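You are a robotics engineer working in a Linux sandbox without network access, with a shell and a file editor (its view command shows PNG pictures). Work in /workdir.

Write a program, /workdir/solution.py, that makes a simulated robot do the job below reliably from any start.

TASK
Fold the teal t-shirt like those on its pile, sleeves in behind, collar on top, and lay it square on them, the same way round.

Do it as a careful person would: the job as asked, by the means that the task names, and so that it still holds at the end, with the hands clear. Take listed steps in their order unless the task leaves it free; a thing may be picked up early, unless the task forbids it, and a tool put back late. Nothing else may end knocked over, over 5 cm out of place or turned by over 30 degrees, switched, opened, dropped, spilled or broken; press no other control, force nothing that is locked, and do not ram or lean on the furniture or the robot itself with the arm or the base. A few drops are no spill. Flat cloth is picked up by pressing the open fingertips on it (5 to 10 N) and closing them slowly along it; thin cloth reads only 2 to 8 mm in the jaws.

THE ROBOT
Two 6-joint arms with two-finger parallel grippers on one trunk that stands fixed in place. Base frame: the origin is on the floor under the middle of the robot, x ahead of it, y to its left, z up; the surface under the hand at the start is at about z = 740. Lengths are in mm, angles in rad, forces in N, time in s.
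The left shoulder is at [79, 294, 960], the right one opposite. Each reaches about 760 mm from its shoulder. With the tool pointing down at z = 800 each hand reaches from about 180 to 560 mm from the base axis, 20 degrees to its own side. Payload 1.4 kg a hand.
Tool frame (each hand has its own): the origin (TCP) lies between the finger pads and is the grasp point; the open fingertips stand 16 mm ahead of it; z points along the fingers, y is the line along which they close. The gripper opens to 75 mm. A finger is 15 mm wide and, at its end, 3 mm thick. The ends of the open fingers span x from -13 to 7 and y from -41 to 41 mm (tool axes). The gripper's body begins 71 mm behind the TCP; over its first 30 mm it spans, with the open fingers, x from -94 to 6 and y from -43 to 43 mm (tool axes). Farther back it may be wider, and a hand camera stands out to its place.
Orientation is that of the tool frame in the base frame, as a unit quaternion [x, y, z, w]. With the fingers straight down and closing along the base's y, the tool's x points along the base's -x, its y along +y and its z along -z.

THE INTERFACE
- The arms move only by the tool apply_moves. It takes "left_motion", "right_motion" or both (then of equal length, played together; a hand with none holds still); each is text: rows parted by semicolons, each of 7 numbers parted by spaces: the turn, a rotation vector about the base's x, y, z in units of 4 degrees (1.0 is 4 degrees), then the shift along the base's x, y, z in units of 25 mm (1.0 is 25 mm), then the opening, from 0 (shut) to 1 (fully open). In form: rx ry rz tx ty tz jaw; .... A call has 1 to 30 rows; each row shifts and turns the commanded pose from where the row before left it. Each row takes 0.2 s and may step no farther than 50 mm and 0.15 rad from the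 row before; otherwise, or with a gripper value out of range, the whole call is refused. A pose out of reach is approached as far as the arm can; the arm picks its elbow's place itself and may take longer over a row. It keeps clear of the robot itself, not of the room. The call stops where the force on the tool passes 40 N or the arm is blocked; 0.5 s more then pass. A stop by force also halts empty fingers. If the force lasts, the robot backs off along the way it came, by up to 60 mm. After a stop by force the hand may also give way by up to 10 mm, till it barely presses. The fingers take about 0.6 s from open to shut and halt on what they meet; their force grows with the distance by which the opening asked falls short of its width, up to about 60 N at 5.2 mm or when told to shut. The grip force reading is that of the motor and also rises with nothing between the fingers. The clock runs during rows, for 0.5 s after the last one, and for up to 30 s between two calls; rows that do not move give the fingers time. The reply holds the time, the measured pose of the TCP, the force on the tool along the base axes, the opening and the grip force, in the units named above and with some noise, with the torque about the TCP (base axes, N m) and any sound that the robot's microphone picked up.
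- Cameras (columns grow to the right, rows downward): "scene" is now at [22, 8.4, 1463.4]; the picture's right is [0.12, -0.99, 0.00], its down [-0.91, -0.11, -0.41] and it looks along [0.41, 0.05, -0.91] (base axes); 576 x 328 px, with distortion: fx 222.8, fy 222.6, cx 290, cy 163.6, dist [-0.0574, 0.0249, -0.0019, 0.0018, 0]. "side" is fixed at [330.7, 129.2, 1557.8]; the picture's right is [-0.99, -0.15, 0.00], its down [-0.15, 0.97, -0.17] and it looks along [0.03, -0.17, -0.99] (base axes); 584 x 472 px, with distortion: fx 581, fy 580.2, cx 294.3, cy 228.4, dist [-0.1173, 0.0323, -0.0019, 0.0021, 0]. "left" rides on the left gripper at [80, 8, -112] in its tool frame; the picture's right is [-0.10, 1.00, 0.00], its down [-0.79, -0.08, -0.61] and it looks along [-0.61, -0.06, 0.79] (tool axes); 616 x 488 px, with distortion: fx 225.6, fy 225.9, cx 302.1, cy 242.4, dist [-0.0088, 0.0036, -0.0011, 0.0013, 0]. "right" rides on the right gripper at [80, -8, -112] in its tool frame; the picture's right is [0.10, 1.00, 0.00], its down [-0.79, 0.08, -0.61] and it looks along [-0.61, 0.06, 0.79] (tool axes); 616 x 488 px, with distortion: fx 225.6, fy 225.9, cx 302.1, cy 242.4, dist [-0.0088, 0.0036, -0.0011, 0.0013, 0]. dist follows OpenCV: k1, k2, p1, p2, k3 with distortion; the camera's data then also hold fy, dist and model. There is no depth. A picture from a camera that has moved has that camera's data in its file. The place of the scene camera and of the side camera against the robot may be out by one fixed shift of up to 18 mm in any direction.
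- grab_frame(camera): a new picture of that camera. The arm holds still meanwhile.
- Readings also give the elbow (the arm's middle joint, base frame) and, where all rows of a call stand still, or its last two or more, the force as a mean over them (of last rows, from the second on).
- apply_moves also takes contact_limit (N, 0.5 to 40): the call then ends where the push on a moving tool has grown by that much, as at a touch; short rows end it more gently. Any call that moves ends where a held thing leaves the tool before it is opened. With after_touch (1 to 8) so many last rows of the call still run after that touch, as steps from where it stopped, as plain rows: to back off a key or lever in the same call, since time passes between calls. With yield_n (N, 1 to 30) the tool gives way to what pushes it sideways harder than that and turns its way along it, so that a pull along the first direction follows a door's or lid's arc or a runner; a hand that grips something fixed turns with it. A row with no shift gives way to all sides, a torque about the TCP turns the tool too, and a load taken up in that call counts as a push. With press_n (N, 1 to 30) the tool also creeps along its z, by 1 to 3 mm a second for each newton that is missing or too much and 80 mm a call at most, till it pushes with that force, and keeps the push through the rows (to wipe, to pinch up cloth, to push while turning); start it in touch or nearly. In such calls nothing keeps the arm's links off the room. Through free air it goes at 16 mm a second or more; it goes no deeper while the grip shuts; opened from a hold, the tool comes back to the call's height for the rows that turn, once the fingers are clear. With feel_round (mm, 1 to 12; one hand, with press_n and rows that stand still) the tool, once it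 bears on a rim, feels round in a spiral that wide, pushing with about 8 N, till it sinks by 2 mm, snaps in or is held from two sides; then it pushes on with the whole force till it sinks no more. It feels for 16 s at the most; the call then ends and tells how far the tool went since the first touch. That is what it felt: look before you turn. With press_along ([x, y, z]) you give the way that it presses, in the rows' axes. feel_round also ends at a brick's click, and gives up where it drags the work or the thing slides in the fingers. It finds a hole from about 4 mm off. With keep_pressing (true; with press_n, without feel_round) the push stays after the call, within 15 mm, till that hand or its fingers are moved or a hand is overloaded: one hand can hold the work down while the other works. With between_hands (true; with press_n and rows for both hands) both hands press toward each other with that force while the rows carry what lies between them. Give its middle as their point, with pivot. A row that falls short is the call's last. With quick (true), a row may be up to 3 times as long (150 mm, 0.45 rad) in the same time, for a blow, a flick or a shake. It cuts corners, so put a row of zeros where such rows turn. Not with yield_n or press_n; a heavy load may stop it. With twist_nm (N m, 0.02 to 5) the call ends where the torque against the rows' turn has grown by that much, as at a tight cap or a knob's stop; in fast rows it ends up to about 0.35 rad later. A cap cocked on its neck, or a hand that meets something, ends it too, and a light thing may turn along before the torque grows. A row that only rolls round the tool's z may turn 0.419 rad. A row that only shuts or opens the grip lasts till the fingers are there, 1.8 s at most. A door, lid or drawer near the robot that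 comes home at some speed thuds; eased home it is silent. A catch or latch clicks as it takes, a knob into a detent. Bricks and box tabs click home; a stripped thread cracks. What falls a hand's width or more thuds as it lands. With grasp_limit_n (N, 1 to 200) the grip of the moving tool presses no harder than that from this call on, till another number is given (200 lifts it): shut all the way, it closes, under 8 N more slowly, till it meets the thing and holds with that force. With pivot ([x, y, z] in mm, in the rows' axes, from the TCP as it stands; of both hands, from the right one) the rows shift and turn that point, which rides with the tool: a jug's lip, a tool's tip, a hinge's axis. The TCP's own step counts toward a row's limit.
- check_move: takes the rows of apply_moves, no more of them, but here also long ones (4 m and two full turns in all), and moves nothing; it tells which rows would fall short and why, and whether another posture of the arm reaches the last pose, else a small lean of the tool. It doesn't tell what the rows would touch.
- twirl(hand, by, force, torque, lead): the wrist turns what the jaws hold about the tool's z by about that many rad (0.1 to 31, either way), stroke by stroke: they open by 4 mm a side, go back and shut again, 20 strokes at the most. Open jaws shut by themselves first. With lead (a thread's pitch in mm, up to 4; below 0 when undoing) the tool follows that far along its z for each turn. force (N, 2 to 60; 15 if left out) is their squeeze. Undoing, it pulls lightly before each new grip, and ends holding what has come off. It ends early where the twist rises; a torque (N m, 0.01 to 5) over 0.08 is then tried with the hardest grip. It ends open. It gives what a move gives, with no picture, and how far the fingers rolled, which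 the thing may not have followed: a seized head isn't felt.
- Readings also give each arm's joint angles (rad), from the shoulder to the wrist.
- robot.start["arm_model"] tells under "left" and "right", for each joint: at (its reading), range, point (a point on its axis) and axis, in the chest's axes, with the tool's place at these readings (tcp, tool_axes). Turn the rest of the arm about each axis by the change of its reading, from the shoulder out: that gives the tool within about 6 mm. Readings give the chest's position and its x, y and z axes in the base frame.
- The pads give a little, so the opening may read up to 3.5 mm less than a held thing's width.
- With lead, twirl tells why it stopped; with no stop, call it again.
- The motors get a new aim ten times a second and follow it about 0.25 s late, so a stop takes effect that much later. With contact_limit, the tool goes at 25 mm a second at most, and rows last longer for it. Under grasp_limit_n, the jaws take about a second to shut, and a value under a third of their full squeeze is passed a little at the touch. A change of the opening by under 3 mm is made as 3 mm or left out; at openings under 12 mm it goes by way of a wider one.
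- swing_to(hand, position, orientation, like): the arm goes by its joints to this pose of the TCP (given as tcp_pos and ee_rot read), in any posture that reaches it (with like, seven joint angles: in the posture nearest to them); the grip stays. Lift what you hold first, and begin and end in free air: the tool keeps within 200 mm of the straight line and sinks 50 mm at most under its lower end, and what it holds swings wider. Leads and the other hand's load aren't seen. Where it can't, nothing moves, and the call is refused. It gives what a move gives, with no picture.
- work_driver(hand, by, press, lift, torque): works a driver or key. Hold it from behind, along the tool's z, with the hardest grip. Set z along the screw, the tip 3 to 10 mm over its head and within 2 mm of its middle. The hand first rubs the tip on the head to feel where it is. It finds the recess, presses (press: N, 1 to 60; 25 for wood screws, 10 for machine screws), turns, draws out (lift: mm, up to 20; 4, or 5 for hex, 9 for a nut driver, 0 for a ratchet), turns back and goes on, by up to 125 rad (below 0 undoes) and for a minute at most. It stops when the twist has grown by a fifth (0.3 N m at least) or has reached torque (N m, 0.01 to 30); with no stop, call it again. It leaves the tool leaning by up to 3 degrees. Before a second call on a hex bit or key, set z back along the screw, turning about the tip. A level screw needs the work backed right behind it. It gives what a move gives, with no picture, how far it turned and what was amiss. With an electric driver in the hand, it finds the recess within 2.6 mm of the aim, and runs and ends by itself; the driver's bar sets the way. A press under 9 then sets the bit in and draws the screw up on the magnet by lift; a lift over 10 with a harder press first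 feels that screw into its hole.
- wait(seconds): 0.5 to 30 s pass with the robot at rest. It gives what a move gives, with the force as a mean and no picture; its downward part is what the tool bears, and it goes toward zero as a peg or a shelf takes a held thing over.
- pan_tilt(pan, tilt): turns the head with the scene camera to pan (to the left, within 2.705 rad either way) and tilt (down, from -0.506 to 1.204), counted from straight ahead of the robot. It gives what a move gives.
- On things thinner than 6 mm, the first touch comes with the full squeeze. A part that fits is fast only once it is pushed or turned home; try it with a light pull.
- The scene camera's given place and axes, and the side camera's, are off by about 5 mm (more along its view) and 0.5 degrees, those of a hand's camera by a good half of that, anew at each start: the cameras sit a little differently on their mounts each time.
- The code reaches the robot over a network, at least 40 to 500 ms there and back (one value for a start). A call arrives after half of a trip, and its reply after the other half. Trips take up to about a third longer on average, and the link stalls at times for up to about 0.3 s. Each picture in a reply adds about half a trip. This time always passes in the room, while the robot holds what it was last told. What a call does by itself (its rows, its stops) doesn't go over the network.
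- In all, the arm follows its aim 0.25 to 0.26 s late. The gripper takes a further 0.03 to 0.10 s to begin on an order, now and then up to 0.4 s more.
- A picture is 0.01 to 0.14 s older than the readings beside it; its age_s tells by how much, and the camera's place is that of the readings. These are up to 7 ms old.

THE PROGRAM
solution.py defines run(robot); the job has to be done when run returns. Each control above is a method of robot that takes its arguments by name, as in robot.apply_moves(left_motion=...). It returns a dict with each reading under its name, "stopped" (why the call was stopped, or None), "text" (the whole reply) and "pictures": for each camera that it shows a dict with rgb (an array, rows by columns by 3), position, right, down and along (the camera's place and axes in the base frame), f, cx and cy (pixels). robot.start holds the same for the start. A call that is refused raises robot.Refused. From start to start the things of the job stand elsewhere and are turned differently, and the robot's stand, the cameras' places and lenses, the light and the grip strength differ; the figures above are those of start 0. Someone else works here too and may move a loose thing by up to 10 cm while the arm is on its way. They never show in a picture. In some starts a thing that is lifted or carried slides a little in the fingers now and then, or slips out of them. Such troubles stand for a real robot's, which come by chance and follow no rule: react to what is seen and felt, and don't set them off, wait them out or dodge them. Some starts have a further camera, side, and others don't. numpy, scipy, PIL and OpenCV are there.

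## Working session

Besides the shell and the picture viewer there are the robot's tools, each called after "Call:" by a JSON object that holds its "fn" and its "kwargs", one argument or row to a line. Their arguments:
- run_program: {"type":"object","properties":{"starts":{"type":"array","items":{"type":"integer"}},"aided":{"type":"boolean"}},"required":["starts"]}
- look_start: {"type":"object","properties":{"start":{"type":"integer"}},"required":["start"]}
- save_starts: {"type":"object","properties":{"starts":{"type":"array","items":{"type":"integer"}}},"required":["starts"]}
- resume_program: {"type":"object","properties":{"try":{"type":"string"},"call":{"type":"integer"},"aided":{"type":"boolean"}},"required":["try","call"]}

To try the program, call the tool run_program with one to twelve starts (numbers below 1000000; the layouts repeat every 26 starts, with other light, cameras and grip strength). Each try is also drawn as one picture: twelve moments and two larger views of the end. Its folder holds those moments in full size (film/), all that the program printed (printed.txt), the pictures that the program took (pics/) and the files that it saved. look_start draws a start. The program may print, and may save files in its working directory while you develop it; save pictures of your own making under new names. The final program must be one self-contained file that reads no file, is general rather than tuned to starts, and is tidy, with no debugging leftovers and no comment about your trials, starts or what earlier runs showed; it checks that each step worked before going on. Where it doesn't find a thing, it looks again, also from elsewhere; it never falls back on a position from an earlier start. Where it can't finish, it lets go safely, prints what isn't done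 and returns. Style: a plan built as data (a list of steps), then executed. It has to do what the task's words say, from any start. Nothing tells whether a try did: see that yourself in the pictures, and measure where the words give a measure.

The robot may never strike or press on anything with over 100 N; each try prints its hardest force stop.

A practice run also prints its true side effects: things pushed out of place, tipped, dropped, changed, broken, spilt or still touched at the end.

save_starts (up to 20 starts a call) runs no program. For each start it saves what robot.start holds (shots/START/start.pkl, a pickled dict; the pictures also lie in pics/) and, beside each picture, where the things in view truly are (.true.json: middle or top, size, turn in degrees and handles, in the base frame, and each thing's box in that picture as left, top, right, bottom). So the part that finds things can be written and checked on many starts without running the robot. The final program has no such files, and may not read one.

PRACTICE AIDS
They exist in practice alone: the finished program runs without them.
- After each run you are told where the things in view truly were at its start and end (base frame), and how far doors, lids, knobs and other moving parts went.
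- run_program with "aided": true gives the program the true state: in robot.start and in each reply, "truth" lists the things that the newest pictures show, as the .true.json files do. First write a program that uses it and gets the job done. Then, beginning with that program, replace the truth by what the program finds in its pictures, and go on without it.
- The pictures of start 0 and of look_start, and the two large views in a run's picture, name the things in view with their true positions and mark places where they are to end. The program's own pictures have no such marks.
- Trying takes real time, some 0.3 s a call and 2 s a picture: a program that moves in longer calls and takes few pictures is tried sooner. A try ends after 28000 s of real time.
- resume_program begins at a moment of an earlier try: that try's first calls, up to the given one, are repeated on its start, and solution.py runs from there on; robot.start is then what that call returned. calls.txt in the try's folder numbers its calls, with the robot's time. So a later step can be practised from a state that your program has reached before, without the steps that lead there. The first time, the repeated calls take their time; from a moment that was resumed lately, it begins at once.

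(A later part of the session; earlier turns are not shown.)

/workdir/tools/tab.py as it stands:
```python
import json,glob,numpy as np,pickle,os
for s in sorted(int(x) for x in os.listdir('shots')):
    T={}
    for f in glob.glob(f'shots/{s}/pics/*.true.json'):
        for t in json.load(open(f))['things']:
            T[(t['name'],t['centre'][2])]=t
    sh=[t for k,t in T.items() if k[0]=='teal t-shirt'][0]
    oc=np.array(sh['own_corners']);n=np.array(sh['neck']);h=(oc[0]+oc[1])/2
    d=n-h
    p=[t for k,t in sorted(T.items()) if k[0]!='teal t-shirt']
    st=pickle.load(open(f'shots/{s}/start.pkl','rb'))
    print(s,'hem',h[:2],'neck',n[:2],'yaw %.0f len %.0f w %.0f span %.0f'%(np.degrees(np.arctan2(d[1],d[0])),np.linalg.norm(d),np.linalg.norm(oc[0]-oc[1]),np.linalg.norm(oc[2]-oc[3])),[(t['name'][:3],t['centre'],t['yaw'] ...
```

```bash
cd /workdir; cat src/c_rig.py src/d_vision.py
```

```text
# ---------------------------------------------------------------- moving the hands

class Rig:
    """Moves the hands between true poses. A waypoint is (fingertips, tool axes, opening in mm)."""

    def __init__(self, robot):
        self.robot, self.reply = robot, robot.start
        self.model = {h: np.zeros(14) for h in HANDS}      # joint errors (8) and the camera's seat (6)
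        self.aim = {h: self.reading(h) for h in HANDS}
        self.opening = {h: float(self.reply[h + "_gripper_width"]) for h in HANDS}

    def reading(self, hand):
        axes = Rot.from_quat(self.reply[hand + "_ee_rot"]).as_matrix()
        return vec(*self.reply[hand + "_tcp_pos"]) + axes @ TCP_TO_TIP, axes

    def to_true(self, hand, tip, axes):
        q = inverse(hand, tip, axes)[0]
        return forward(hand, q + joint_error(q, self.model[hand]))[:2]

    def to_read(self, hand, tip, axes):
        q = inverse(hand, tip, axes)[0]
        return forward(hand, q - joint_error(q - joint_error(q, self.model[hand]), self.model[hand]))[:2]

    def pose(self, hand):
        """The true pose that the hand was last sent to."""
        return self.to_true(hand, *self.aim[hand])

    def measured(self, hand):
        return self.to_true(hand, *self.reading(hand))

    def width(self, hand):
        return self.reply[hand + "_gripper_width"]

    def push(self, hand):
        return self.reply[hand + "_ft_force"][2]

    def resync(self, hands):
        for hand in hands:
            self.aim[hand] = self.reading(hand)

    def play(self, rows, **options):
        """Sends rows of (fingertips, axes, opening) as the motors read them. False if the arm fell short."""
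        count = len(next(iter(rows.values())))
        for first in range(0, count, 30):
            motions = {}
            for hand, poses in rows.items():
                lines = []
                for tip, axes, opening in poses[first:first + 30]:
                    old_tip, old_axes = self.aim[hand]
                    spin = Rot.from_matrix(axes @ old_axes.T).as_rotvec(degrees=True) / 4
                    shift = (tip - old_tip - (axes - old_axes) @ TCP_TO_TIP) / 25
                    lines.append(" ".join(f"{x:.4f}" for x in (*spin, *shift, min(1, opening / JAW_MAX))))
                    self.aim[hand], self.opening[hand] = (tip, axes), opening
                motions[hand + "_motion"] = "; ".join(lines)
            self.reply = self.robot.apply_moves(**motions, **options)
            short = [h for h in rows if h + " hand out of reach" in self.reply["text"]]
            if self.reply["stopped"] or short:
                self.resync(rows if self.reply["stopped"] else short)
                return False
        return True

    def move(self, ways, step=40.0, hold=0, **options):
        """Takes the hands together through their waypoints, straight from each to the next."""
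        rows = {h: [] for h in ways}
        last = {h: self.aim[h] for h in ways}
        for k in range(max(map(len, ways.values()))):
            goal = {h: way[min(k, len(way) - 1)] for h, way in ways.items()}
            read = {h: self.to_read(h, *goal[h][:2]) for h in ways}
            count = int(np.ceil(max(1, *(max(np.linalg.norm(read[h][0] - last[h][0]) / step,
                                             angle_between(read[h][1], last[h][1]) / 8) for h in ways))))
            for h in ways:
                spin = Rot.from_matrix(read[h][1] @ last[h][1].T).as_rotvec(degrees=True)
                rows[h] += [(last[h][0] + f * (read[h][0] - last[h][0]), turn(f * spin) @ last[h][1], goal[h][2])
                            for f in np.arange(1, count + 1) / count]
            last = read
        return self.play({h: r + r[-1:] * hold for h, r in rows.items()}, **options)

    def swing_way(self, hand, goal):
        """Waypoints to a goal by an even turn of all joints, raised where that would come too low."""
        start = inverse(hand, *self.pose(hand))[0]
        end = inverse(hand, *goal[:2])[0]
        ends = [forward(hand, q)[0] for q in (start, end)]
        lowest = min(ends[0][2], ends[1][2], TABLE + 110) - 5
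        fine = np.linspace(0, 1, 41)
        for raised in np.arange(0, 0.6, 0.1):
            poses = [forward(hand, start + f * (end - start) - vec(0, raised * np.sin(np.pi * f), 0, 0, 0, 0))[:2]
                     for f in fine]
            if all(tip[2] > lowest and slack(hand, tip, axes) > -14 for tip, axes in poses[4:-4:2]):
                break
        else:
            poses = [forward(hand, start + f * (end - start))[:2] for f in fine]
        rows = np.cumsum([0] + [max(np.linalg.norm(b[0] - a[0]) / 42, angle_between(a[1], b[1]) / 7.3)
                                for a, b in zip(poses, poses[1:])])
        count = max(1, int(np.ceil(rows[-1])))
        joints = np.array([inverse(hand, *p)[0] for p in poses])
        return [(*forward(hand, vec(*(np.interp(r, rows, column) for column in joints.T)))[:2], goal[2])
                for r in np.arange(1, count + 1) / count * rows[-1]]

    def swing(self, goals, hold=0):
        """Takes the hands through free air to their goals, and makes sure that they have arrived."""
        for _ in range(3):
            self.move({h: self.swing_way(h, goal) for h, goal in goals.items()}, step=46, hold=hold)
            if self.off_aim(goals):
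                self.move({h: [goal] for h, goal in goals.items() if self.near(h, goal, 25)} or
                          {h: [(*self.pose(h), goal[2])] for h, goal in goals.items()}, hold=1)
            astray = [h for h, goal in goals.items() if not self.near(h, goal, 9)]
            if not astray:
                return
            self.resync(astray)
            goals = {h: goals[h] for h in astray}
        raise Trouble("the %s hand cannot get to its place" % astray[0])

    def near(self, hand, goal, tolerance):
        tip, axes = self.measured(hand)
        return np.linalg.norm(tip - goal[0]) < tolerance and angle_between(axes, goal[1]) < tolerance / 3

    def off_aim(self, goals):
        return any(not self.near(h, goal, 9) for h, goal in goals.items())

    def park(self, hands=HANDS):
        """Moves the hands to the sides, where they hide nothing from the head's camera."""
        goals = {}
        for hand in hands:
            outward = 35 if hand == "left" else -72
            goals[hand] = (at(ARM_BASE[hand][:2] + 270 * heading(outward), 950), hand_pose(outward), 40)
        self.swing(goals)

    def picture(self, camera):
        return self.robot.grab_frame(camera=camera)["pictures"][camera]


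# ---------------------------------------------------------------- seeing

class View:
    """A picture with its camera's place. Finds the teal cloth and its edges against the table."""

    def __init__(self, picture):
        self.rgb = np.asarray(picture["rgb"], np.float32)
        self.position = vec(*picture["position"])
        self.axes = np.array([picture[k] for k in ("right", "down", "along")], float).T
        self.lens = np.array([[picture["f"], 0, picture["cx"]], [0, picture.get("fy", picture["f"]), picture["cy"]], [0, 0, 1]])
        self.dist = vec(*picture.get("dist", np.zeros(5)))
        red, green, blue = cv2.split(cv2.GaussianBlur(self.rgb, (0, 0), 0.7))
        self.light = (red + green + blue) / 3
        tealness, warmth = (green - red) / (green + red + 20), (red - blue) / (red + blue + 20)
        cloth = (tealness > 0.08) & (blue > 0.7 * green) & (blue < 1.25 * green)
        cloth = cv2.morphologyEx(cloth.astype(np.uint8), cv2.MORPH_OPEN, np.ones((3, 3))) > 0
        around = (cv2.dilate(cloth.astype(np.uint8), np.ones((19, 19))) > 0) & (tealness < 0.02) & (warmth > 0.05)
        if cloth.sum() < 50 or around.sum() < 50:
            self.teal, self.wood = np.full(red.shape, -1, np.float32), np.zeros(red.shape, bool)
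            return
        high, low = np.median(tealness[cloth]), np.median(tealness[around])
        self.teal = (2 * tealness - high - low) / (high - low)       # +1 on the cloth, -1 on the table
        self.teal[cv2.dilate(cloth.astype(np.uint8), np.ones((5, 5))) == 0] = -1
        self.wood = (warmth > 0.45 * np.median(warmth[around])) & (self.light > 0.45 * np.median(self.light[around]))

    def edge_pixels(self):
        """Places in the picture where the cloth ends and the table shows beside it."""
        fine = cv2.resize(self.teal, None, fx=3, fy=3, interpolation=cv2.INTER_LINEAR)
        found = [np.zeros((0, 2))]
        for contour in cv2.findContours((fine > 0).astype(np.uint8), cv2.RETR_EXTERNAL, cv2.CHAIN_APPROX_NONE)[0]:
            if cv2.contourArea(contour) < 2500:
                continue
            line = (contour[:, 0] + 0.5) / 3 - 0.5
            along = np.roll(line, -5, 0) - np.roll(line, 5, 0)
            outward = np.c_[-along[:, 1], along[:, 0]] / np.maximum(np.linalg.norm(along, axis=1), 1e-6)[:, None]
            column, row = np.round(line + 3.5 * outward).astype(int).T
            inside = (column > 0) & (row > 0) & (column < self.teal.shape[1] - 1) & (row < self.teal.shape[0] - 1)
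            inside[inside] = self.wood[row[inside], column[inside]]
            found.append((line + outward / 6)[inside][::2])
        return np.vstack(found)

    def rays(self, pixels):
        """Directions of pixels in the camera's axes."""
        if not len(pixels):
            return np.zeros((0, 3))
        flat = cv2.undistortPoints(np.asarray(pixels, float)[:, None], self.lens, self.dist)[:, 0]
        return np.c_[flat, np.ones(len(flat))]

    def pixels(self, points):
        x, y, z = np.moveaxis((points - self.position) @ self.axes, -1, 0)
        x, y = x / np.maximum(z, 1), y / np.maximum(z, 1)
        r = np.minimum(x * x + y * y, 4)
        k1, k2, p1, p2, k3 = self.dist
        scale = 1 + r * (k1 + r * (k2 + r * k3))
        return np.stack([self.lens[0, 2] + self.lens[0, 0] * (x * scale + 2 * p1 * x * y + p2 * (r + 2 * x * x)),
                         self.lens[1, 2] + self.lens[1, 1] * (y * scale + 2 * p2 * x * y + p1 * (r + 2 * y * y))], -1)

    def edges(self, z=CLOTH):
        """The cloth's edge points, taken to lie at height z."""
        return meet_level(self.position, self.rays(self.edge_pixels()) @ self.axes.T, z)[0]

    def sample(self, image, xy, z, outside=0.0):
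        """An image's values at an array of points at height z."""
        where = self.pixels(np.concatenate([xy, np.full(xy.shape[:-1] + (1,), z)], -1)).astype(np.float32)
        return cv2.remap(np.asarray(image, np.float32), where[..., 0], where[..., 1], cv2.INTER_LINEAR,
                         borderMode=cv2.BORDER_CONSTANT, borderValue=outside)


def meet_level(origin, directions, z):
    """Where rays meet the level z, and how long they are there."""
    depth = (z - origin[2]) / np.minimum(directions[:, 2], -0.05)
    return origin[:2] + directions[:, :2] * depth[:, None], depth * np.linalg.norm(directions, axis=1)


def grid(frame, us, vs):
    return frame.to_world(np.stack(np.meshgrid(us, vs, indexing="ij"), -1))


def search(view, outline, z, ignore=None, yaws=range(-180, 180, 6)):
    """The frame in which an outline is best filled with cloth and free of it around, and how well (up to 1)."""
    cell, world = 5.0, Frame((0, 0), 0)
    xs, ys = np.arange(-150, 1250, cell), np.arange(-1150, 1000, cell)
    places = grid(world, xs, ys)
    filled = (view.teal > 0).astype(np.uint8)
    cv2.drawContours(filled, cv2.findContours(filled, cv2.RETR_EXTERNAL, cv2.CHAIN_APPROX_NONE)[0], -1, 1, -1)
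    seen = view.sample(np.where(filled > 0, 1, np.where(view.wood, -1, 0)), places, z)
    if ignore is not None:
        seen[ignore(places)] = 0
    middle = (outline.corners.min(0) + outline.corners.max(0)) / 2
    radius = int(np.max(np.linalg.norm(outline.corners - middle, axis=1)) / cell) + 7
    best = (-np.inf, None)
    for yaw in yaws:
        shape = np.zeros((2 * radius + 1,) * 2, np.uint8)
        corners = Frame((0, 0), yaw).to_world(outline.corners - middle) / cell + radius
        cv2.fillPoly(shape, [np.round(corners[:, ::-1]).astype(np.int32)], 1)
        kernel = 2.0 * shape - cv2.dilate(shape, np.ones((11, 11)))
        _, score, _, (j, i) = cv2.minMaxLoc(cv2.matchTemplate(seen, kernel.astype(np.float32), cv2.TM_CCORR))
        score /= np.abs(kernel).sum()
        if score > best[0]:
            best = (score, Frame(Frame(places[i + radius, j + radius], yaw).xy(*-middle), yaw))
    return best[1], best[0]


def robust_fit(residuals, start, scales):
    """Least squares that heeds outliers less and less."""
    for scale in scales:
        result = least_squares(residuals, start, loss="cauchy", f_scale=scale, max_nfev=12)
        start = result.x
    return result


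def fit_frame(points, outline, guess, scales=(8, 2)):
    x = robust_fit(lambda x: outline.distance(Frame(x[:2], x[2]).to_local(points)), vec(*guess.origin, guess.yaw), scales).x
    return Frame(x[:2], x[2])


def thinned(rows, count):
    return rows[np.linspace(0, len(rows) - 1, min(count, len(rows))).astype(int)]


def camera_over_shirt(view, shirt, prior):
    """The camera's place and axes in the shirt's frame, from its outline, with their covariance; None if unsure."""
    rays = view.rays(view.edge_pixels())
    points, depth = meet_level(view.position, rays @ view.axes.T, CLOTH)
    rays = thinned(rays[(np.abs(SHIRT.distance(shirt.to_local(points))) < 25 + depth * prior[1] / 25) & (depth < 1200)], 220)
    if len(rays) < 60:
        return None
    back = turn(-shirt.yaw * UP)
    position, axes = back @ (view.position - at(shirt.origin, 0)), back @ view.axes

    def residuals(x):
        points, depth = meet_level(position + x[:3], rays @ (turn(x[3:]) @ axes).T, CLOTH)
        return np.r_[SHIRT.distance(points) * view.lens[0, 0] / depth, x[:3] / prior[0], x[3:] / prior[1]]

    result = robust_fit(residuals, np.zeros(6), (15, 4, 0.7))
    if np.mean(np.abs(result.fun[:-6]) < 0.8) < 0.6:
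        return None
    return position + result.x[:3], turn(result.x[3:]) @ axes, 2 * np.linalg.inv(result.jac.T @ result.jac)


# ---------------------------------------------------------------- calibration

ARM_PRIOR = vec(0.9, 2, 2.5, 3, 1.6, 3, 0.5, 0.4, 3, 2, 3, 0.3, 0.3, 0.3)
ARM_USUAL = vec(0, -1, 1, -1.5, 0, 0, 0.4, 0.2, 0, 0, 0, 0, 0, 0)
HEAD_PRIOR = vec(11, 11, 11, 0.5, 0.5, 0.5)


def hand_camera(hand, read, view, model):
    """The true place and axes of a hand's camera, given the pose that the motors read."""
    q = inverse(hand, *read)[0]
    tip, axes, _ = forward(hand, q + joint_error(q, model))
    return (tip + axes @ (read[1].T @ (view.position - read[0]) + model[8:11]),
            axes @ turn(model[11:14]) @ read[1].T @ view.axes)


def calibrate(head_view, shirt, sights):
    """Fits the errors of both arms and of the head's camera to views of the flat shirt.

    A sight is (hand, pose as read, view, result of camera_over_shirt)."""
    head = camera_over_shirt(head_view, shirt, (12, 0.6))
    if head is None:
        raise Trouble("the shirt's outline is not that of a t-shirt lying flat")

    def whitener(seen, noise):
        return np.linalg.inv(np.linalg.cholesky(seen[2] + np.diag(np.repeat(noise, 3) ** 2)))

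    def misfit(position, axes, frame, seen):
        back = turn(-frame[2] * UP)
        return np.r_[back @ (position - at(frame, 0)) - seen[0],
                     Rot.from_matrix(back @ axes @ seen[1].T).as_rotvec(degrees=True)]

    head_weight, weights = whitener(head, (0.2, 0.02)), [whitener(s[3], (1.8, 0.3)) for s in sights]

    def residuals(x):
        models = {"left": x[9:23], "right": x[23:37]}
        parts = [head_weight @ misfit(head_view.position + x[3:6], turn(x[6:9]) @ head_view.axes, x[:3], head)]
        parts += [weight @ misfit(*hand_camera(hand, read, view, models[hand]), x[:3], seen)
                  for (hand, read, view, seen), weight in zip(sights, weights)]
        return np.concatenate(parts + [x[3:9] / HEAD_PRIOR] + [(m - ARM_USUAL) / ARM_PRIOR for m in models.values()])

    x = least_squares(residuals, np.r_[shirt.origin, shirt.yaw, np.zeros(6), ARM_USUAL, ARM_USUAL],
                      loss="soft_l1", f_scale=2, x_scale="jac", max_nfev=12).x
    return {"left": x[9:23], "right": x[23:37]}, x[3:9], Frame(x[:2], x[2])
```

```bash
cd /workdir; cat dev/base.py dev/prim.py dev/e4.py dev/e5.py dev/fake.py; cat tools/t_cal.py tools/sheet.py tools/top.py tools/mont.py
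```

```text
import time, pickle
import numpy as np, cv2
from scipy.spatial.transform import Rotation as Rot, Slerp
np.set_printoptions(precision=1, suppress=True, linewidth=200)
HANDS=('left','right')
import builtins
LOG=open('log.txt','w')
def print(*a):
    builtins.print(*a,file=LOG,flush=True)

BASE={'left':np.array([60.,300.]),'right':np.array([60.,-300.])}
DOWN=Rot.from_quat([0,1,0,0])
def V(*a): return np.array(a,float)
def unit(v): return np.asarray(v,float)/np.linalg.norm(v)
def pose(yaw=0., tilt=0., tdir=0.):
    """deg. yaw about z; then fingers lean toward direction tdir by tilt"""
    t=np.radians(tdir)
    return Rot.from_rotvec(np.radians(tilt)*V(np.sin(t),-np.cos(t),0))*Rot.from_euler('z',yaw,degrees=True)*DOWN
def radial(h,p):
    d=np.asarray(p)[:2]-BASE[h]; return np.degrees(np.arctan2(d[1],d[0])),np.linalg.norm(d)
class Bot:
    def __init__(s,robot,cmd=None):
        s.r=robot; s.last=robot.start; s.n=0
        s.p={h:np.array(s.last[h+'_tcp_pos'],float) for h in HANDS}
        s.R={h:Rot.from_quat(s.last[h+'_ee_rot']) for h in HANDS}
        s.j={h:1.0 if s.last[h+'_gripper_width']>70 else (0. if s.last[h+'_gripper_width']<15 else s.last[h+'_gripper_width']/75) for h in HANDS}
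    def meas(s,h): return np.array(s.last[h+'_tcp_pos']),Rot.from_quat(s.last[h+'_ee_rot'])
    def log(s,tag,hs=HANDS):
        L=s.last; o=f"{tag} t={L['t']:.1f}"
        for h in hs:
            p,R=s.meas(h)
            o+=f" | {h[0]} p={p} e={p-s.p[h]} r={np.degrees((R*s.R[h].inv()).as_rotvec())} F={np.array(L[h+'_ft_force'])} w={L[h+'_gripper_width']} g={L[h+'_grasp_force']}"
        if L.get('stopped'): o+=' STOP '+str(L['stopped'])
        print(o)
        for l in L['text'].split('\n'):
            if not l.startswith(('stops so','t:','left_','right_','left joints','right joints','chest','head pan')) and l.strip() and not L.get('stopped'): print('     >>',l[:300])
    def play(s,paths,tag='',**kw):
        """paths: hand -> list of (p,R,jaw)"""
        for h,v in paths.items():
            m=int(max(np.linalg.norm(v[0][0]-s.p[h])/45,(v[0][1]*s.R[h].inv()).magnitude()/.145))
            if m:
                rv=(v[0][1]*s.R[h].inv()).as_rotvec()
                paths[h]=[(s.p[h]+(v[0][0]-s.p[h])*i/(m+1),Rot.from_rotvec(rv*i/(m+1))*s.R[h],s.j[h]) for i in range(1,m+1)]+v
        n=max(len(v) for v in paths.values())
        for a in range(0,n,30):
            args={}
            for h,v in paths.items():
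                rows=[]
                for i in range(a,min(n,a+30)):
                    p,R,j=v[min(i,len(v)-1)]
                    rv=np.degrees((R*s.R[h].inv()).as_rotvec())/4; d=(p-s.p[h])/25
                    rows.append(' '.join('%.4f'%x for x in (*rv,*d,j)))
                    s.p[h],s.R[h],s.j[h]=np.array(p,float),R,j
                args[h+'_motion']='; '.join(rows)
            s.last=s.r.apply_moves(**args,**kw); s.n+=1
            if s.last['stopped']:
                s.log('STOPPED'); s.sync(); break
            if 'out of reach' in s.last['text']:
                s.log('SHORT'); s.sync([h for h in paths if h+' hand out of reach' in s.last['text']]); break
        s.log(f'[{s.n}] '+tag,paths.keys())
        return s.last
    def go(s,tag='',step=35.,turn=0.12,hold=0,kw={},**way):
        """way: hand -> list of (p,R,jaw) waypoints (None keeps)"""
        cur={h:(s.p[h],s.R[h],s.j[h]) for h in way}; paths={h:[] for h in way}
        for k in range(max(len(v) for v in way.values())):
            tg={}
            for h,v in way.items():
                w=v[min(k,len(v)-1)]; tg[h]=tuple(c if x is None else x for x,c in zip(w,cur[h]))
            n=max(1,*[int(np.ceil(max(np.linalg.norm(tg[h][0]-cur[h][0])/step,(tg[h][1]*cur[h][1].inv()).magnitude()/turn))) for h in way])
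            for h in way:
                rv=(tg[h][1]*cur[h][1].inv()).as_rotvec()
                for i in range(1,n+1):
                    f=i/n; paths[h].append((cur[h][0]+f*(tg[h][0]-cur[h][0]),Rot.from_rotvec(f*rv)*cur[h][1],cur[h][2]+f*(tg[h][2]-cur[h][2])))
                cur[h]=(np.array(tg[h][0],float),tg[h][1],tg[h][2])
        for h in way: paths[h]+= [paths[h][-1]]*hold
        return s.play(paths,tag,**kw)
    def jaws(s,n,tag='jaws',kw={},**to):
        return s.play({h:[(s.p[h],s.R[h],s.j[h]+(j-s.j[h])*i/n) for i in range(1,n+1)] for h,j in to.items()},tag,**kw)
    def shot(s,*cams):
        o=[]
        for c in cams:
            r=s.r.grab_frame(camera=c); s.n+=1; o.append(r)
        return o
    def sync(s,hs=HANDS):
        for h in hs: s.p[h],s.R[h]=s.meas(h)
    def fix(s,hs,tol=8):
        for h in hs:
            p,R=s.meas(h)
            if np.linalg.norm(p-s.p[h])>tol or (R*s.R[h].inv()).magnitude()>.04:
                w=(s.p[h].copy(),s.R[h],None); s.sync([h]); s.go('FIX',**{h:[w]})

def tcp_for(tip,R): return tip-R.apply([0,0,16.])
def tip_of(p,R): return p+R.apply([0,0,16.])
TZ=741.
def slack(h,tip,R):
    m,sp,_=arm(h,tcp_for(tip,R),R.as_matrix()); return min(m-20,plate_gap(sp)-25,floor_gap(sp)-15)
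def level_pose(h,tips,yaw,want=0):
    best=max(range(-40,52,2),key=lambda t:min(0,*[slack(h,q,pose(yaw,t,yaw)) for q in tips])*10-abs(t-want))
    return pose(yaw,best,yaw)
def free_pose(h,tip,yaw,want):
    c=[pose(yaw+dy,t,d) for dy in (0,) for t in range(0,60,5) for d in range(0,360,15)]
    return max(c,key=lambda R:min(0,slack(h,tip,R))*10-np.degrees((R*want.inv()).magnitude()))
def W_(tip,R,j): return (tcp_for(np.asarray(tip,float),R),R,j)
def pinch(b,g,w=40.,press=7,z=TZ):
    """g: hand -> (xy of inner finger, unit dir to the outer finger, R)"""
    b.go('over',step=45,turn=.14,**{h:[W_(V(*(p+d*w/2),z+70),R,w/75),W_(V(*(p+d*w/2),z+35),R,w/75)] for h,(p,d,R) in g.items()})
    b.fix(g)
    b.go('low',step=15,**{h:[W_(V(*(p+d*w/2),z+7),R,w/75)] for h,(p,d,R) in g.items()})
    for k in range(3):
        b.play({h:[(b.p[h],b.R[h],w/75)]*4 for h in g},'press',press_n=press,press_along=[0,0,-1])
        if all(b.last[h+'_ft_force'][2]>3 for h in g): break
    n=7
    b.play({h:[(b.p[h]-V(*d,0)*(w/2-2)*min(i,n)/n,b.R[h],w/75*(1-min(i,n)/n)) for i in range(1,n+3)] for h,(p,d,R) in g.items()},'close',press_n=press,press_along=[0,0,-1])
    for h in g: b.p[h][2]=b.meas(h)[0][2]-1.5
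def arc(A,B,R0,R1,n,k=0.8,base=18):
    d=np.linalg.norm((B-A)[:2])/2; rv=(R1*R0.inv()).as_rotvec(); out=[]
    for i in range(1,n+1):
        t=np.pi*i/n; f=(1-np.cos(t))/2
        q=A+(B-A)*f; q[2]=A[2]+(B[2]-A[2])*min(1,t/1.2)+k*d*np.sin(t)
        out.append(W_(q,Rot.from_rotvec(rv*(i/n))*R0,0))
    return out
class Frame:
    def __init__(s,O,yaw):
        s.O=V(*O); s.yaw=yaw; a=np.radians(yaw); s.U=V(np.cos(a),np.sin(a)); s.W=V(-s.U[1],s.U[0])
    def __call__(s,u,v,z=None):
        p=s.O+u*s.U+v*s.W
        return p if z is None else V(*p,z)
def truth_frame(rep):
    t=[t for t in rep['truth'] if t['name']=='teal t-shirt'][0]; oc=np.array(t['own_corners']); O=(oc[0]+oc[1])[:2]/2; d=np.array(t['neck'])[:2]-O
    return Frame(O,np.degrees(np.arctan2(d[1],d[0])))
def say_truth(rep):
    for t in rep.get('truth',[]):
        if t['name']=='teal t-shirt': print('   truth',{k:v for k,v in t.items() if k not in('name',)})
def park(b,hs=HANDS):
    b.go('park',step=48,turn=.145,**{h:[(V(260,(380 if h=='left' else -380),960),pose(25 if h=='left' else -25),40/75)] for h in hs})
    b.fix(hs)

def shirt(b): return [t for t in b.last['truth'] if t['name']=='teal t-shirt'][0]
def rot2(v,deg):
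    a=np.radians(deg); return V(v[0]*np.cos(a)-v[1]*np.sin(a),v[0]*np.sin(a)+v[1]*np.cos(a))
def fold1(b,S,h,sg,A,B,ang=0,w=40,sweep=45,lean=25,k=.8):
    """ang: closing direction turned from outward toward the collar"""
    d=rot2(sg*S.W,-sg*ang); yaw=S.yaw-sg*ang
    R0=level_pose(h,[A,A+V(0,0,60)],yaw); R1=free_pose(h,B,S.yaw+sg*ang*.5,pose(S.yaw+sg*ang*.5,lean,S.yaw+sg*90))
    pinch(b,{h:(A[:2],d,R0)},w=w)
    b.play({h:arc(A,B,R0,R1,14,k)},'arc')
    b.shot(h)
    b.play({h:[(b.p[h],b.R[h],.4)]},'open')
    E=B+V(*(-sg*S.W*sweep),4); R2=free_pose(h,E,S.yaw+sg*ang*.5,R1); E2=E+V(0,0,70); R3=free_pose(h,E2,S.yaw,R2)
    b.go('sweep',step=15,**{h:[W_(E,R2,.4),W_(E+V(0,0,30),R2,.4)]})
    b.go('up',**{h:[W_(E2,R3,.4)]})
FS=[222.8,208.5,249.9]
def variant(robot):
    f=robot.start['pictures']['scene']['f']; print('f',f)
    return FS.index(f) if f in FS else 3
def sides(b,S,var):
    F=90
    u,v,ang,w=[(332,238,0,36),(302,216,-30,36),(330,226,55,36),(322,232,0,30)][var]
    for h,sg in (('left',1),('right',-1)):
        fold1(b,S,h,sg,S(u,sg*v,TZ),S(u,sg*(2*F-v),TZ+16),ang,w,lean=35)
        oc=np.array(shirt(b)['own_corners']); c=oc[1 if sg>0 else 0]; say_truth(b.last)
        A=V(*(c[:2]-sg*S.W*22+S.U*6),TZ)
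        fold1(b,S,h,sg,A,S(16,sg*(2*F-146),TZ+14),0,36,sweep=30)
        park(b,[h])
    say_truth(b.shot('side')[0])
def half(b,S):
    g={};ends={}
    for h,sg in (('left',1),('right',-1)):
        yaw=S.yaw-sg*90
        g[h]=(S(24,sg*70),-S.U,pose(yaw,25,yaw))
    pinch(b,g,w=40)
    b.shot('left')
    paths={}
    for h,sg in (('left',1),('right',-1)):
        A=S(24,sg*70,TZ);B=S(412,sg*70,TZ+35)
        R1=min((Rot.from_rotvec(-np.radians(t)*V(*S.W,0))*g[h][2] for t in range(0,60,2) if slack(h,B,Rot.from_rotvec(-np.radians(t)*V(*S.W,0))*g[h][2])>0),key=lambda R:(R*g[h][2].inv()).magnitude())
        paths[h]=arc(A,B,g[h][2],R1,20,.7)
    print('gap',[round(arms_gap(arm('left',a[0],a[1].as_matrix())[1],arm('right',c[0],c[1].as_matrix())[1])) for a,c in zip(paths['left'],paths['right'])])
    print('slack',[round(slack('left',tip_of(a[0],a[1]),a[1])) for a in paths['left']])
    b.play({h:v[:10] for h,v in paths.items()},'half'); b.shot('scene')
    b.play({h:v[10:] for h,v in paths.items()},'half'); b.shot('left')
    b.play({h:[(b.p[h],b.R[h],.4)] for h in HANDS},'open')
    b.go('up',step=20,**{h:[(b.p[h]+V(*(sg*S.W*40),30),None,None),(b.p[h]+V(*(sg*S.W*80-S.U*40),80),None,None)] for h,sg in (('left',1),('right',-1))})
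    park(b); say_truth(b.shot('side')[0]); b.shot('scene')
def run(robot):
    t0=time.time()
    b=Bot(robot); S=truth_frame(robot.start); var=variant(robot)
    robot.pan_tilt(pan=-0.25,tilt=1.05); b.n+=1
    sides(b,S,var)
    half(b,S)
    print('wall',time.time()-t0)
def run(robot):
    b=Bot(robot); S=truth_frame(robot.start); rng=np.random.default_rng(1)
    park(b)
    data=[]
    for k in range(16):
        while True:
            w={}
            for h,sg in (('left',1),('right',-1)):
                while True:
                    R=pose(rng.uniform(-110,110),rng.uniform(0,35),rng.uniform(0,360)); tip=V(rng.uniform(230,560),sg*rng.uniform(60,330),rng.uniform(830,960))
                    if slack(h,tip,R)<10: continue
                    cam=tip+R.apply([80,0,-128]); d=R.apply([-.25,0,.97]); 
                    if d[2]>-.5: continue
                    g=cam+d*(742-cam[2])/d[2]
                    if np.linalg.norm(g[:2]-S(220,0))>170: continue
                    rv=(R*b.R[h].inv()).as_rotvec(); t0=tip_of(b.p[h],b.R[h])
                    if np.linalg.norm(rv)>2.2: continue
                    path=[(t0+(tip-t0)*f,Rot.from_rotvec(rv*f)*b.R[h]) for f in np.linspace(.1,1,10)]
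                    if min(slack(h,*q) for q in path)<0: continue
                    w[h]=path; break
            if min(arms_gap(*[arm(h,tcp_for(*w[h][i]),w[h][i][1].as_matrix())[1] for h in HANDS]) for i in range(10))>50: break
        b.go('cal',step=48,turn=.145,hold=1,**{h:[W_(*w[h][-1],1.)] for h in HANDS})
        for h in HANDS:
            r=robot.grab_frame(camera=h); data.append((h,r))
    pickle.dump((robot.start,data),open('cal.pkl','wb'))
"""dry run: ideal arm, static truth"""
import pickle,json,sys,numpy as np,runpy,copy
from scipy.spatial.transform import Rotation as Rot
class Fake:
    class Refused(Exception): pass
    def __init__(s,n,truth=None):
        s.start=pickle.load(open(f'/workdir/shots/{n}/start.pkl','rb'))
        s.start['truth']=json.load(open(f'/workdir/shots/{n}/pics/000_scene.true.json'))['things']; s.start['text']=''
        s.st=dict(s.start)
    def apply_moves(s,**k):
        for h in('left','right'):
            if h+'_motion' not in k: continue
            rows=np.array([[float(x) for x in r.split()] for r in k[h+'_motion'].split(';')]); assert len(rows)<=30
            p=np.array(s.st[h+'_tcp_pos']);R=Rot.from_quat(s.st[h+'_ee_rot'])
            for r in rows:
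                assert np.linalg.norm(r[3:6])<=2,r
                assert np.radians(4*np.linalg.norm(r[:3]))<=.15,r
                assert 0<=r[6]<=1
                p=p+25*r[3:6];R=Rot.from_rotvec(np.radians(4*r[:3]))*R
            s.st[h+'_tcp_pos']=p.tolist();s.st[h+'_ee_rot']=R.as_quat().tolist();s.st[h+'_ft_force']=[0,0,7. if 'press_n' in k else 0];s.st[h+'_gripper_width']=max(3,75*r[6])
        s.st['t']+=.2*len(rows)+.7
        return dict(s.st)
    def grab_frame(s,camera): return dict(s.st)
    def pan_tilt(s,**k): return dict(s.st)
if __name__=='__main__':
    runpy.run_path('/workdir/solution.py')['run'](Fake(int(sys.argv[1])))
import pickle,glob,time,sys
exec(''.join(open(f).read() for f in sorted(glob.glob('src/[a-d]_*.py'))))
np.set_printoptions(precision=1,suppress=True,linewidth=200)
ALL=pickle.load(open('view/views.pkl','rb'))
for s in (0,5,9,16,19,12):
    st,data=pickle.load(open(f'runs/008_start{s}/cal.pkl','rb')); t0=time.time()
    hv=View(st['pictures']['scene']); F,sc=search(hv,SHIRT,CLOTH); F=fit_frame(hv.edges(),SHIRT,F); t1=time.time()
    sights=[];miss=0
    for h,r in [(h,st) for h in HANDS]+data[:8]:
        v=View(r['pictures'][h]); v0=View(st['pictures'][h]); M0=Rot.from_quat(st[h+'_ee_rot']).as_matrix()
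        M=Rot.from_matrix(v.axes@v0.axes.T@M0).as_matrix(); p=v.position-M@M0.T@(v0.position-np.array(st[h+'_tcp_pos']))+M@TCP_TO_TIP
        seen=camera_over_shirt(v,F,(20,4))
        if seen: sights.append((h,(p,M),v,seen))
        else: miss+=1
    t2=time.time(); m,hd,G=calibrate(hv,F,sights); t3=time.time()
    t=st['truth'][0]; oc=np.array(t['own_corners']); O=(oc[0]+oc[1])[:2]/2
    print(s,'score %.2f miss %d'%(sc,miss),'raw',F.origin-O,'cal',G.origin-O,'yaw %.2f'%(G.yaw-bearing(np.array(t['neck'])[:2]-O)),hd,'t %.1f %.1f %.1f'%(t1-t0,t2-t1,t3-t2))
    for h in HANDS:
        E=[]
        for q,p,M,y,C,med,age in ALL[s,h][5:]:
            if med>.6: continue
            P,Q,_=forward(h,q+joint_error(q,m[h])); P=P-Q@TCP_TO_TIP+Q@m[h][8:11]
            E.append(np.r_[P-p,Rot.from_matrix(Q@turn(m[h][11:])@M.T).as_rotvec(degrees=True)]-y)
        print('   ',h[0],m[h],'held-out median abs',np.median(np.abs(E),0))
import sys,glob; sys.path.insert(0,'/workdir/tools')
from top import *
from mont import mont
# usage: sheet.py out cols width files... ; side/scene pictures are rectified unless RAW=1
import os
ims=[];lab=[]
X=eval(os.environ.get('X','(170,760)'));Y=eval(os.environ.get('Y','(-280,340)'))
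for f in sys.argv[4:]:
    if os.path.basename(f).startswith('000'): continue
    if 'side' in f and not os.environ.get('RAW') or 'scene' in f and os.environ.get('SC'): ims.append(top(load(f),z=float(os.environ.get('Z',748)),x=X,y=Y))
    else: ims.append(cv2.imread(f))
    lab.append(f.split('/')[-3][-7:]+' '+os.path.basename(f)[:-4])
mont(ims,sys.argv[1],int(sys.argv[2]),int(sys.argv[3]),lab)
import json,sys,cv2,numpy as np
def load(f):
    c=json.load(open(f.replace('.png','.json'))); c={k:(np.array(v) if isinstance(v,list) else v) for k,v in c.items()}
    c['rgb']=cv2.imread(f)[:,:,::-1].copy(); return c
def proj(c,P):
    d=P-c['position']; z=d@c['along']; x=d@c['right']/z; y=d@c['down']/z
    k1,k2,p1,p2,k3=c['dist']; r=x*x+y*y; g=1+k1*r+k2*r*r
    return np.stack([c['cx']+c['f']*(x*g+2*p1*x*y+p2*(r+2*x*x)),c['cy']+c['fy']*(y*g+p1*(r+2*y*y)+2*p2*x*y)],-1)
def top(c,z=742,x=(130,800),y=(-650,400),s=1.,grid=True):
    X,Y=np.meshgrid(np.arange(x[1],x[0],-s),np.arange(y[1],y[0],-s),indexing='ij')
    uv=proj(c,np.stack([X,Y,0*X+z],-1)).astype(np.float32)
    im=cv2.remap(c['rgb'][:,:,::-1].copy(),uv[...,0],uv[...,1],cv2.INTER_CUBIC)
    if grid:
        for a in range(-1000,1000,50):
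            for b in range(-1000,1000,50):
                cv2.circle(im,(int((y[1]-b)/s),int((x[1]-a)/s)),1,(0,0,255) if a%100==0 and b%100==0 else (255,0,0),-1)
        for a in range(-1000,1000,100):
            cv2.putText(im,str(a),(0,int((x[1]-a)/s)),0,.35,(0,0,0)); cv2.putText(im,str(a),(int((y[1]-a)/s)-10,im.shape[0]-3),0,.35,(0,0,0))
    return im
import sys,cv2,numpy as np
def mont(files,out,cols=3,w=None,labels=None):
    ims=[cv2.imread(f) if isinstance(f,str) else f for f in files]
    if w: ims=[cv2.resize(i,(w,int(i.shape[0]*w/i.shape[1])),interpolation=cv2.INTER_AREA if w<i.shape[1] else cv2.INTER_CUBIC) for i in ims]
    H=max(i.shape[0] for i in ims);W=max(i.shape[1] for i in ims)
    rows=(len(ims)+cols-1)//cols
    M=np.zeros((rows*H,cols*W,3),np.uint8)
    for k,i in enumerate(ims):
        r,c=divmod(k,cols); M[r*H:r*H+i.shape[0],c*W:c*W+i.shape[1]]=i
        l=labels[k] if labels else (files[k][-28:] if isinstance(files[k],str) else str(k))
        cv2.putText(M,l,(c*W+3,r*H+14),0,0.45,(0,255,255),1)
    cv2.imwrite(out,M)
if __name__=='__main__':
    mont(sys.argv[4:],sys.argv[1],int(sys.argv[2]),int(sys.argv[3]))
```

View /workdir/start0/pics/000_scene.png

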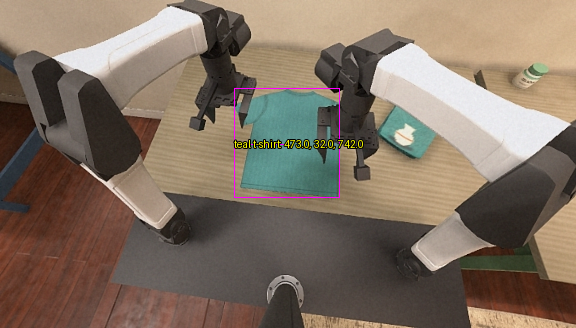

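```bash
cd /workdir; ls runs; tail -5 runs/007_start0/calls.txt | cut -c1-150; ls runs/007_start0/pics/*.png | tr '\n' ' '; tail -4 runs/007_start0/log.txt | cut -c1-700; python3 tools/tab.py
```

```text
002_start1
004_start0
005_start0
006_start0
006_start26
006_start52
007_start0
007_start26
007_start52
007_start78
008_start0
008_start12
008_start16
008_start19
008_start5
008_start9
51 90.2 s apply_moves
52 92.3 s apply_moves
53 96.3 s apply_moves
54 96.5 s grab_frame
55 96.9 s grab_frame
runs/007_start0/pics/000_left.png runs/007_start0/pics/000_right.png runs/007_start0/pics/000_scene.png runs/007_start0/pics/000_side.png runs/007_start0/pics/009_left.png runs/007_start0/pics/020_left.png runs/007_start0/pics/034_right.png runs/007_start0/pics/047_right.png runs/007_start0/pics/053_side.png runs/007_start0/pics/059_left.png runs/007_start0/pics/062_scene.png runs/007_start0/pics/064_left.png runs/007_start0/pics/069_side.png runs/007_start0/pics/070_scene.png 0 hem [242.   28.5] neck [676.  36.] yaw 1 len 434 w 333 span 505 [] True [  22.     8.4 1463.4] 222.8 225.6 (328, 576, 3)
1 hem [255.5 -34. ] neck [686.  22.] yaw 7 len 434 w 333 span 505 [('fol', [408.0, -484.0, 750.0], 28.0), ('fol', [403.0, -489.0, 771.0], 31.0)] True [  22.2   -6.5 1463.5] 242.8 225.6 (328, 576, 3)
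2 hem [ 304.  -164.5] neck [703.   8.] yaw 23 len 435 w 332 span 505 [('fol', [450.0, -494.0, 750.0], 18.0), ('fol', [441.0, -503.0, 771.0], 20.0)] True [  17.   -21.1 1461.9] 232.6 225.6 (328, 576, 3)
3 hem [ 195.  -118.5] neck [627. -69.] yaw 7 len 435 w 333 span 504 [('fol', [390.0, -450.0, 750.0], 21.0), ('fol', [382.0, -457.0, 771.0], 23.0)] True [  10.9  -21.3 1458.2] 261.1 225.6 (328, 576, 3)
4 hem [281. -58.] neck [707.  29.] yaw 12 len 435 w 333 span 504 [('fol', [362.0, -494.0, 750.0], -1.0), ('fol', [352.0, -499.0, 771.0], 2.0)] True [  23.7   -6.1 1464.6] 255.2 225.6 (328, 576, 3)
5 hem [228.  -94.5] neck [ 662. -113.] yaw -2 len 434 w 333 span 504 [('fol', [466.0, -447.0, 750.0], -16.0), ('fol', [457.0, -447.0, 771.0], -14.0)] True [  13.4  -23.6 1460.2] 220.3 225.6 (328, 576, 3)
6 hem [197. 163.] neck [627.  99.] yaw -8 len 435 w 333 span 504 [('fol', [434.0, -300.0, 750.0], -22.0), ('fol', [424.0, -302.0, 771.0], -19.0)] True [   9.1   25.4 1458.2] 216.4 225.6 (328, 576, 3)
7 hem [288.  96.] neck [722. 111.] yaw 2 len 434 w 332 span 504 [('fol', [507.0, -424.0, 750.0], -20.0), ('fol', [498.0, -426.0, 771.0], -18.0)] True [  33.7   -1.5 1473.1] 247.4 225.6 (328, 576, 3)
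8 hem [268.  24.] neck [702.   3.] yaw -3 len 435 w 332 span 505 [('fol', [464.0, -382.0, 750.0], 20.0), ('fol', [456.0, -390.0, 771.0], 23.0)] True [  37.2    5.2 1476.8] 226.2 225.6 (328, 576, 3)
9 hem [259.   40.5] neck [693.  27.] yaw -2 len 434 w 333 span 505 [('fol', [432.0, -403.0, 750.0], -29.0), ('fol', [423.0, -406.0, 771.0], -27.0)] True [  22.9   21.8 1466.4] 273.5 225.6 (328, 576, 3)
10 hem [ 211. -120.] neck [645. -93.] yaw 4 len 435 w 333 span 504 [('fol', [518.0, -471.0, 750.0], -15.0), ('fol', [508.0, -469.0, 771.0], -12.0)] True [  15.3  -18.7 1460.4] 275.5 225.6 (328, 576, 3)
11 hem [241.5  53. ] neck [674.  23.] yaw -4 len 434 w 333 span 505 [('fol', [334.0, -484.0, 750.0], 16.0), ('fol', [325.0, -495.0, 771.0], 18.0)] True [  17.7   16.7 1461.5] 224.3 225.6 (328, 576, 3)
12 hem [220.5 -58.5] neck [655. -36.] yaw 3 len 435 w 333 span 505 [('fol', [463.0, -567.0, 771.0], -18.0)] True [  21.5    4.5 1462.8] 248.9 225.6 (328, 576, 3)
13 hem [310. -95.] neck [734.   1.] yaw 13 len 435 w 332 span 505 [] True [  33.   -10.8 1473.1] 236.2 225.6 (328, 576, 3)
14 hem [220.    0.5] neck [649. -68.] yaw -9 len 434 w 333 span 504 [('fol', [405.0, -485.0, 750.0], 21.0), ('fol', [397.0, -492.0, 771.0], 23.0)] True [ 2.1700e+01 -4.0000e-01  1.4629e+03] 240.4 225.6 (328, 576, 3)
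15 hem [213.  51.] neck [633. 161.] yaw 15 len 434 w 333 span 505 [('fol', [427.0, -409.0, 771.0], -14.0)] True [  14.5   30.1 1462.8] 286.6 225.6 (328, 576, 3)
16 hem [ 305. -171.] neck [731. -84.] yaw 12 len 435 w 333 span 504 [('fol', [401.0, -519.0, 750.0], -2.0), ('fol', [391.0, -522.0, 771.0], 0.0)] True [  21.3  -20.  1464.8] 242.7 225.6 (328, 576, 3)
17 hem [240.5 -33.5] neck [658.  87.] yaw 16 len 435 w 332 span 505 [('fol', [390.0, -487.0, 750.0], -18.0), ('fol', [381.0, -488.0, 771.0], -15.0)] True [1.7700e+01 5.0000e-01 1.4601e+03] 234.9 225.6 (328, 576, 3)
18 hem [274.5 -45.5] neck [ 692. -166.] yaw -16 len 435 w 332 span 505 [] True [  20.8  -19.  1464.1] 277.6 225.6 (328, 576, 3)
19 hem [268.5  10. ] neck [668. 182.] yaw 23 len 435 w 333 span 505 [('fol', [413.0, -368.0, 750.0], 13.0), ('fol', [403.0, -380.0, 771.0], 16.0)] True [  19.3   12.7 1462. ] 263.6 225.6 (328, 576, 3)
20 hem [371.5 124.5] neck [782. -17.] yaw -19 len 434 w 333 span 505 [] True [  30.7    1.7 1470.3] 259.9 225.6 (328, 576, 3)
21 hem [278.5 146.5] neck [705.  67.] yaw -11 len 434 w 333 span 505 [('fol', [406.0, -350.0, 750.0], -23.0), ('fol', [397.0, -353.0, 771.0], -21.0)] True [  18.4   21.1 1463. ] 288.2 225.6 (328, 576, 3)
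22 hem [226.5  48.5] neck [645. 164.] yaw 15 len 434 w 333 span 505 [('fol', [472.0, -392.0, 750.0], 3.0), ('fol', [460.0, -399.0, 771.0], 5.0)] True [  11.    27.3 1459.8] 247.7 225.6 (328, 576, 3)
23 hem [292.   56.5] neck [ 696. -103.] yaw -22 len 434 w 332 span 504 [('fol', [534.0, -455.0, 750.0], 8.0), ('fol', [523.0, -467.0, 771.0], 10.0)] True [  25.6    5.2 1466. ] 231.9 225.6 (328, 576, 3)
24 hem [229. -64.] neck [663. -46.] yaw 2 len 434 w 332 span 504 [('fol', [372.0, -371.0, 750.0], 1.0), ('fol', [360.0, -378.0, 771.0], 4.0)] True [  23.8   10.7 1465.1] 209.6 225.6 (328, 576, 3)
25 hem [222.   61.5] neck [646. -32.] yaw -12 len 434 w 333 span 505 [('fol', [437.0, -425.0, 750.0], -28.0), ('fol', [428.0, -429.0, 771.0], -25.0)] True [  17.7   -1.8 1460.1] 224.5 225.6 (328, 576, 3)
26 hem [242.   28.5] neck [676.  36.] yaw 1 len 434 w 333 span 505 [] True [  24.7   -1.5 1465.2] 208.5 225.6 (328, 576, 3)
27 hem [255.5 -34. ] neck [686.  22.] yaw 7 len 434 w 333 span 505 [('fol', [408.0, -484.0, 750.0], 28.0), ('fol', [403.0, -489.0, 771.0], 31.0)] True [  17.    17.8 1461.3] 214.8 225.6 (328, 576, 3)
28 hem [ 304.  -164.5] neck [703.   8.] yaw 23 len 435 w 332 span 505 [('fol', [450.0, -494.0, 750.0], 18.0), ('fol', [441.0, -503.0, 771.0], 20.0)] True [  15.1  -22.8 1461.1] 285.2 225.6 (328, 576, 3)tail: cannot open 'runs/007_start0/log.txt' for reading: No such file or directory
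```

```bash
cd /workdir; ls runs/007_start0; tail -3 runs/007_start0/printed.txt | cut -c1-900; X="(170,760)" Y="(-200,260)" python3 tools/sheet.py view/a.png 2 440 runs/007_start0/pics/053_side.png runs/007_start0/pics/069_side.png; sed -n 1,3p runs/007_start0/calls.txt; grep -n grab runs/007_start0/calls.txt | tr '\n' ';'
```

```text
calls.txt
film
film.png
pics
printed.txt
solution.py
[53] park t=96.3 | l p=[260.9 379.7 961.3] e=[ 0.9 -0.3  1.3] r=[-0.2 -0.  -0. ] F=[1.  0.2 0.6] w=38.9 g=0.0 | r p=[ 262.7 -381.   959.7] e=[ 2.7 -1.  -0.3] r=[ 0.1 -0.2 -0.3] F=[ 1.6 -0.2  1.2] w=39.5 g=0.2
   truth {'centre': [573.0, 12.0, 748.0], 'corners': [[501.0, -158.0, 745.0], [601.0, -199.0, 743.0], [703.0, 115.0, 742.0], [481.0, 124.0, 766.0]], 'top_z': 772.0, 'own_corners': [[633.0, -70.0, 763.0], [706.0, 84.0, 746.0], [573.0, -22.0, 752.0], [601.0, -199.0, 743.0]], 'lies_open': 0.42, 'neck': [670.0, 58.0, 742.0]}
wall 411.91620993614197
1 1.4 s pan_tilt
2 3.9 s apply_moves
3 5.0 s apply_moves
7:7 13.0 s grab_frame;16:16 28.6 s grab_frame;27:27 45.7 s grab_frame;36:36 65.6 s grab_frame;41:41 73.0 s grab_frame;46:46 82.6 s grab_frame;48:48 85.9 s grab_frame;50:50 88.9 s grab_frame;54:54 96.5 s grab_frame;55:55 96.9 s grab_frame;
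```

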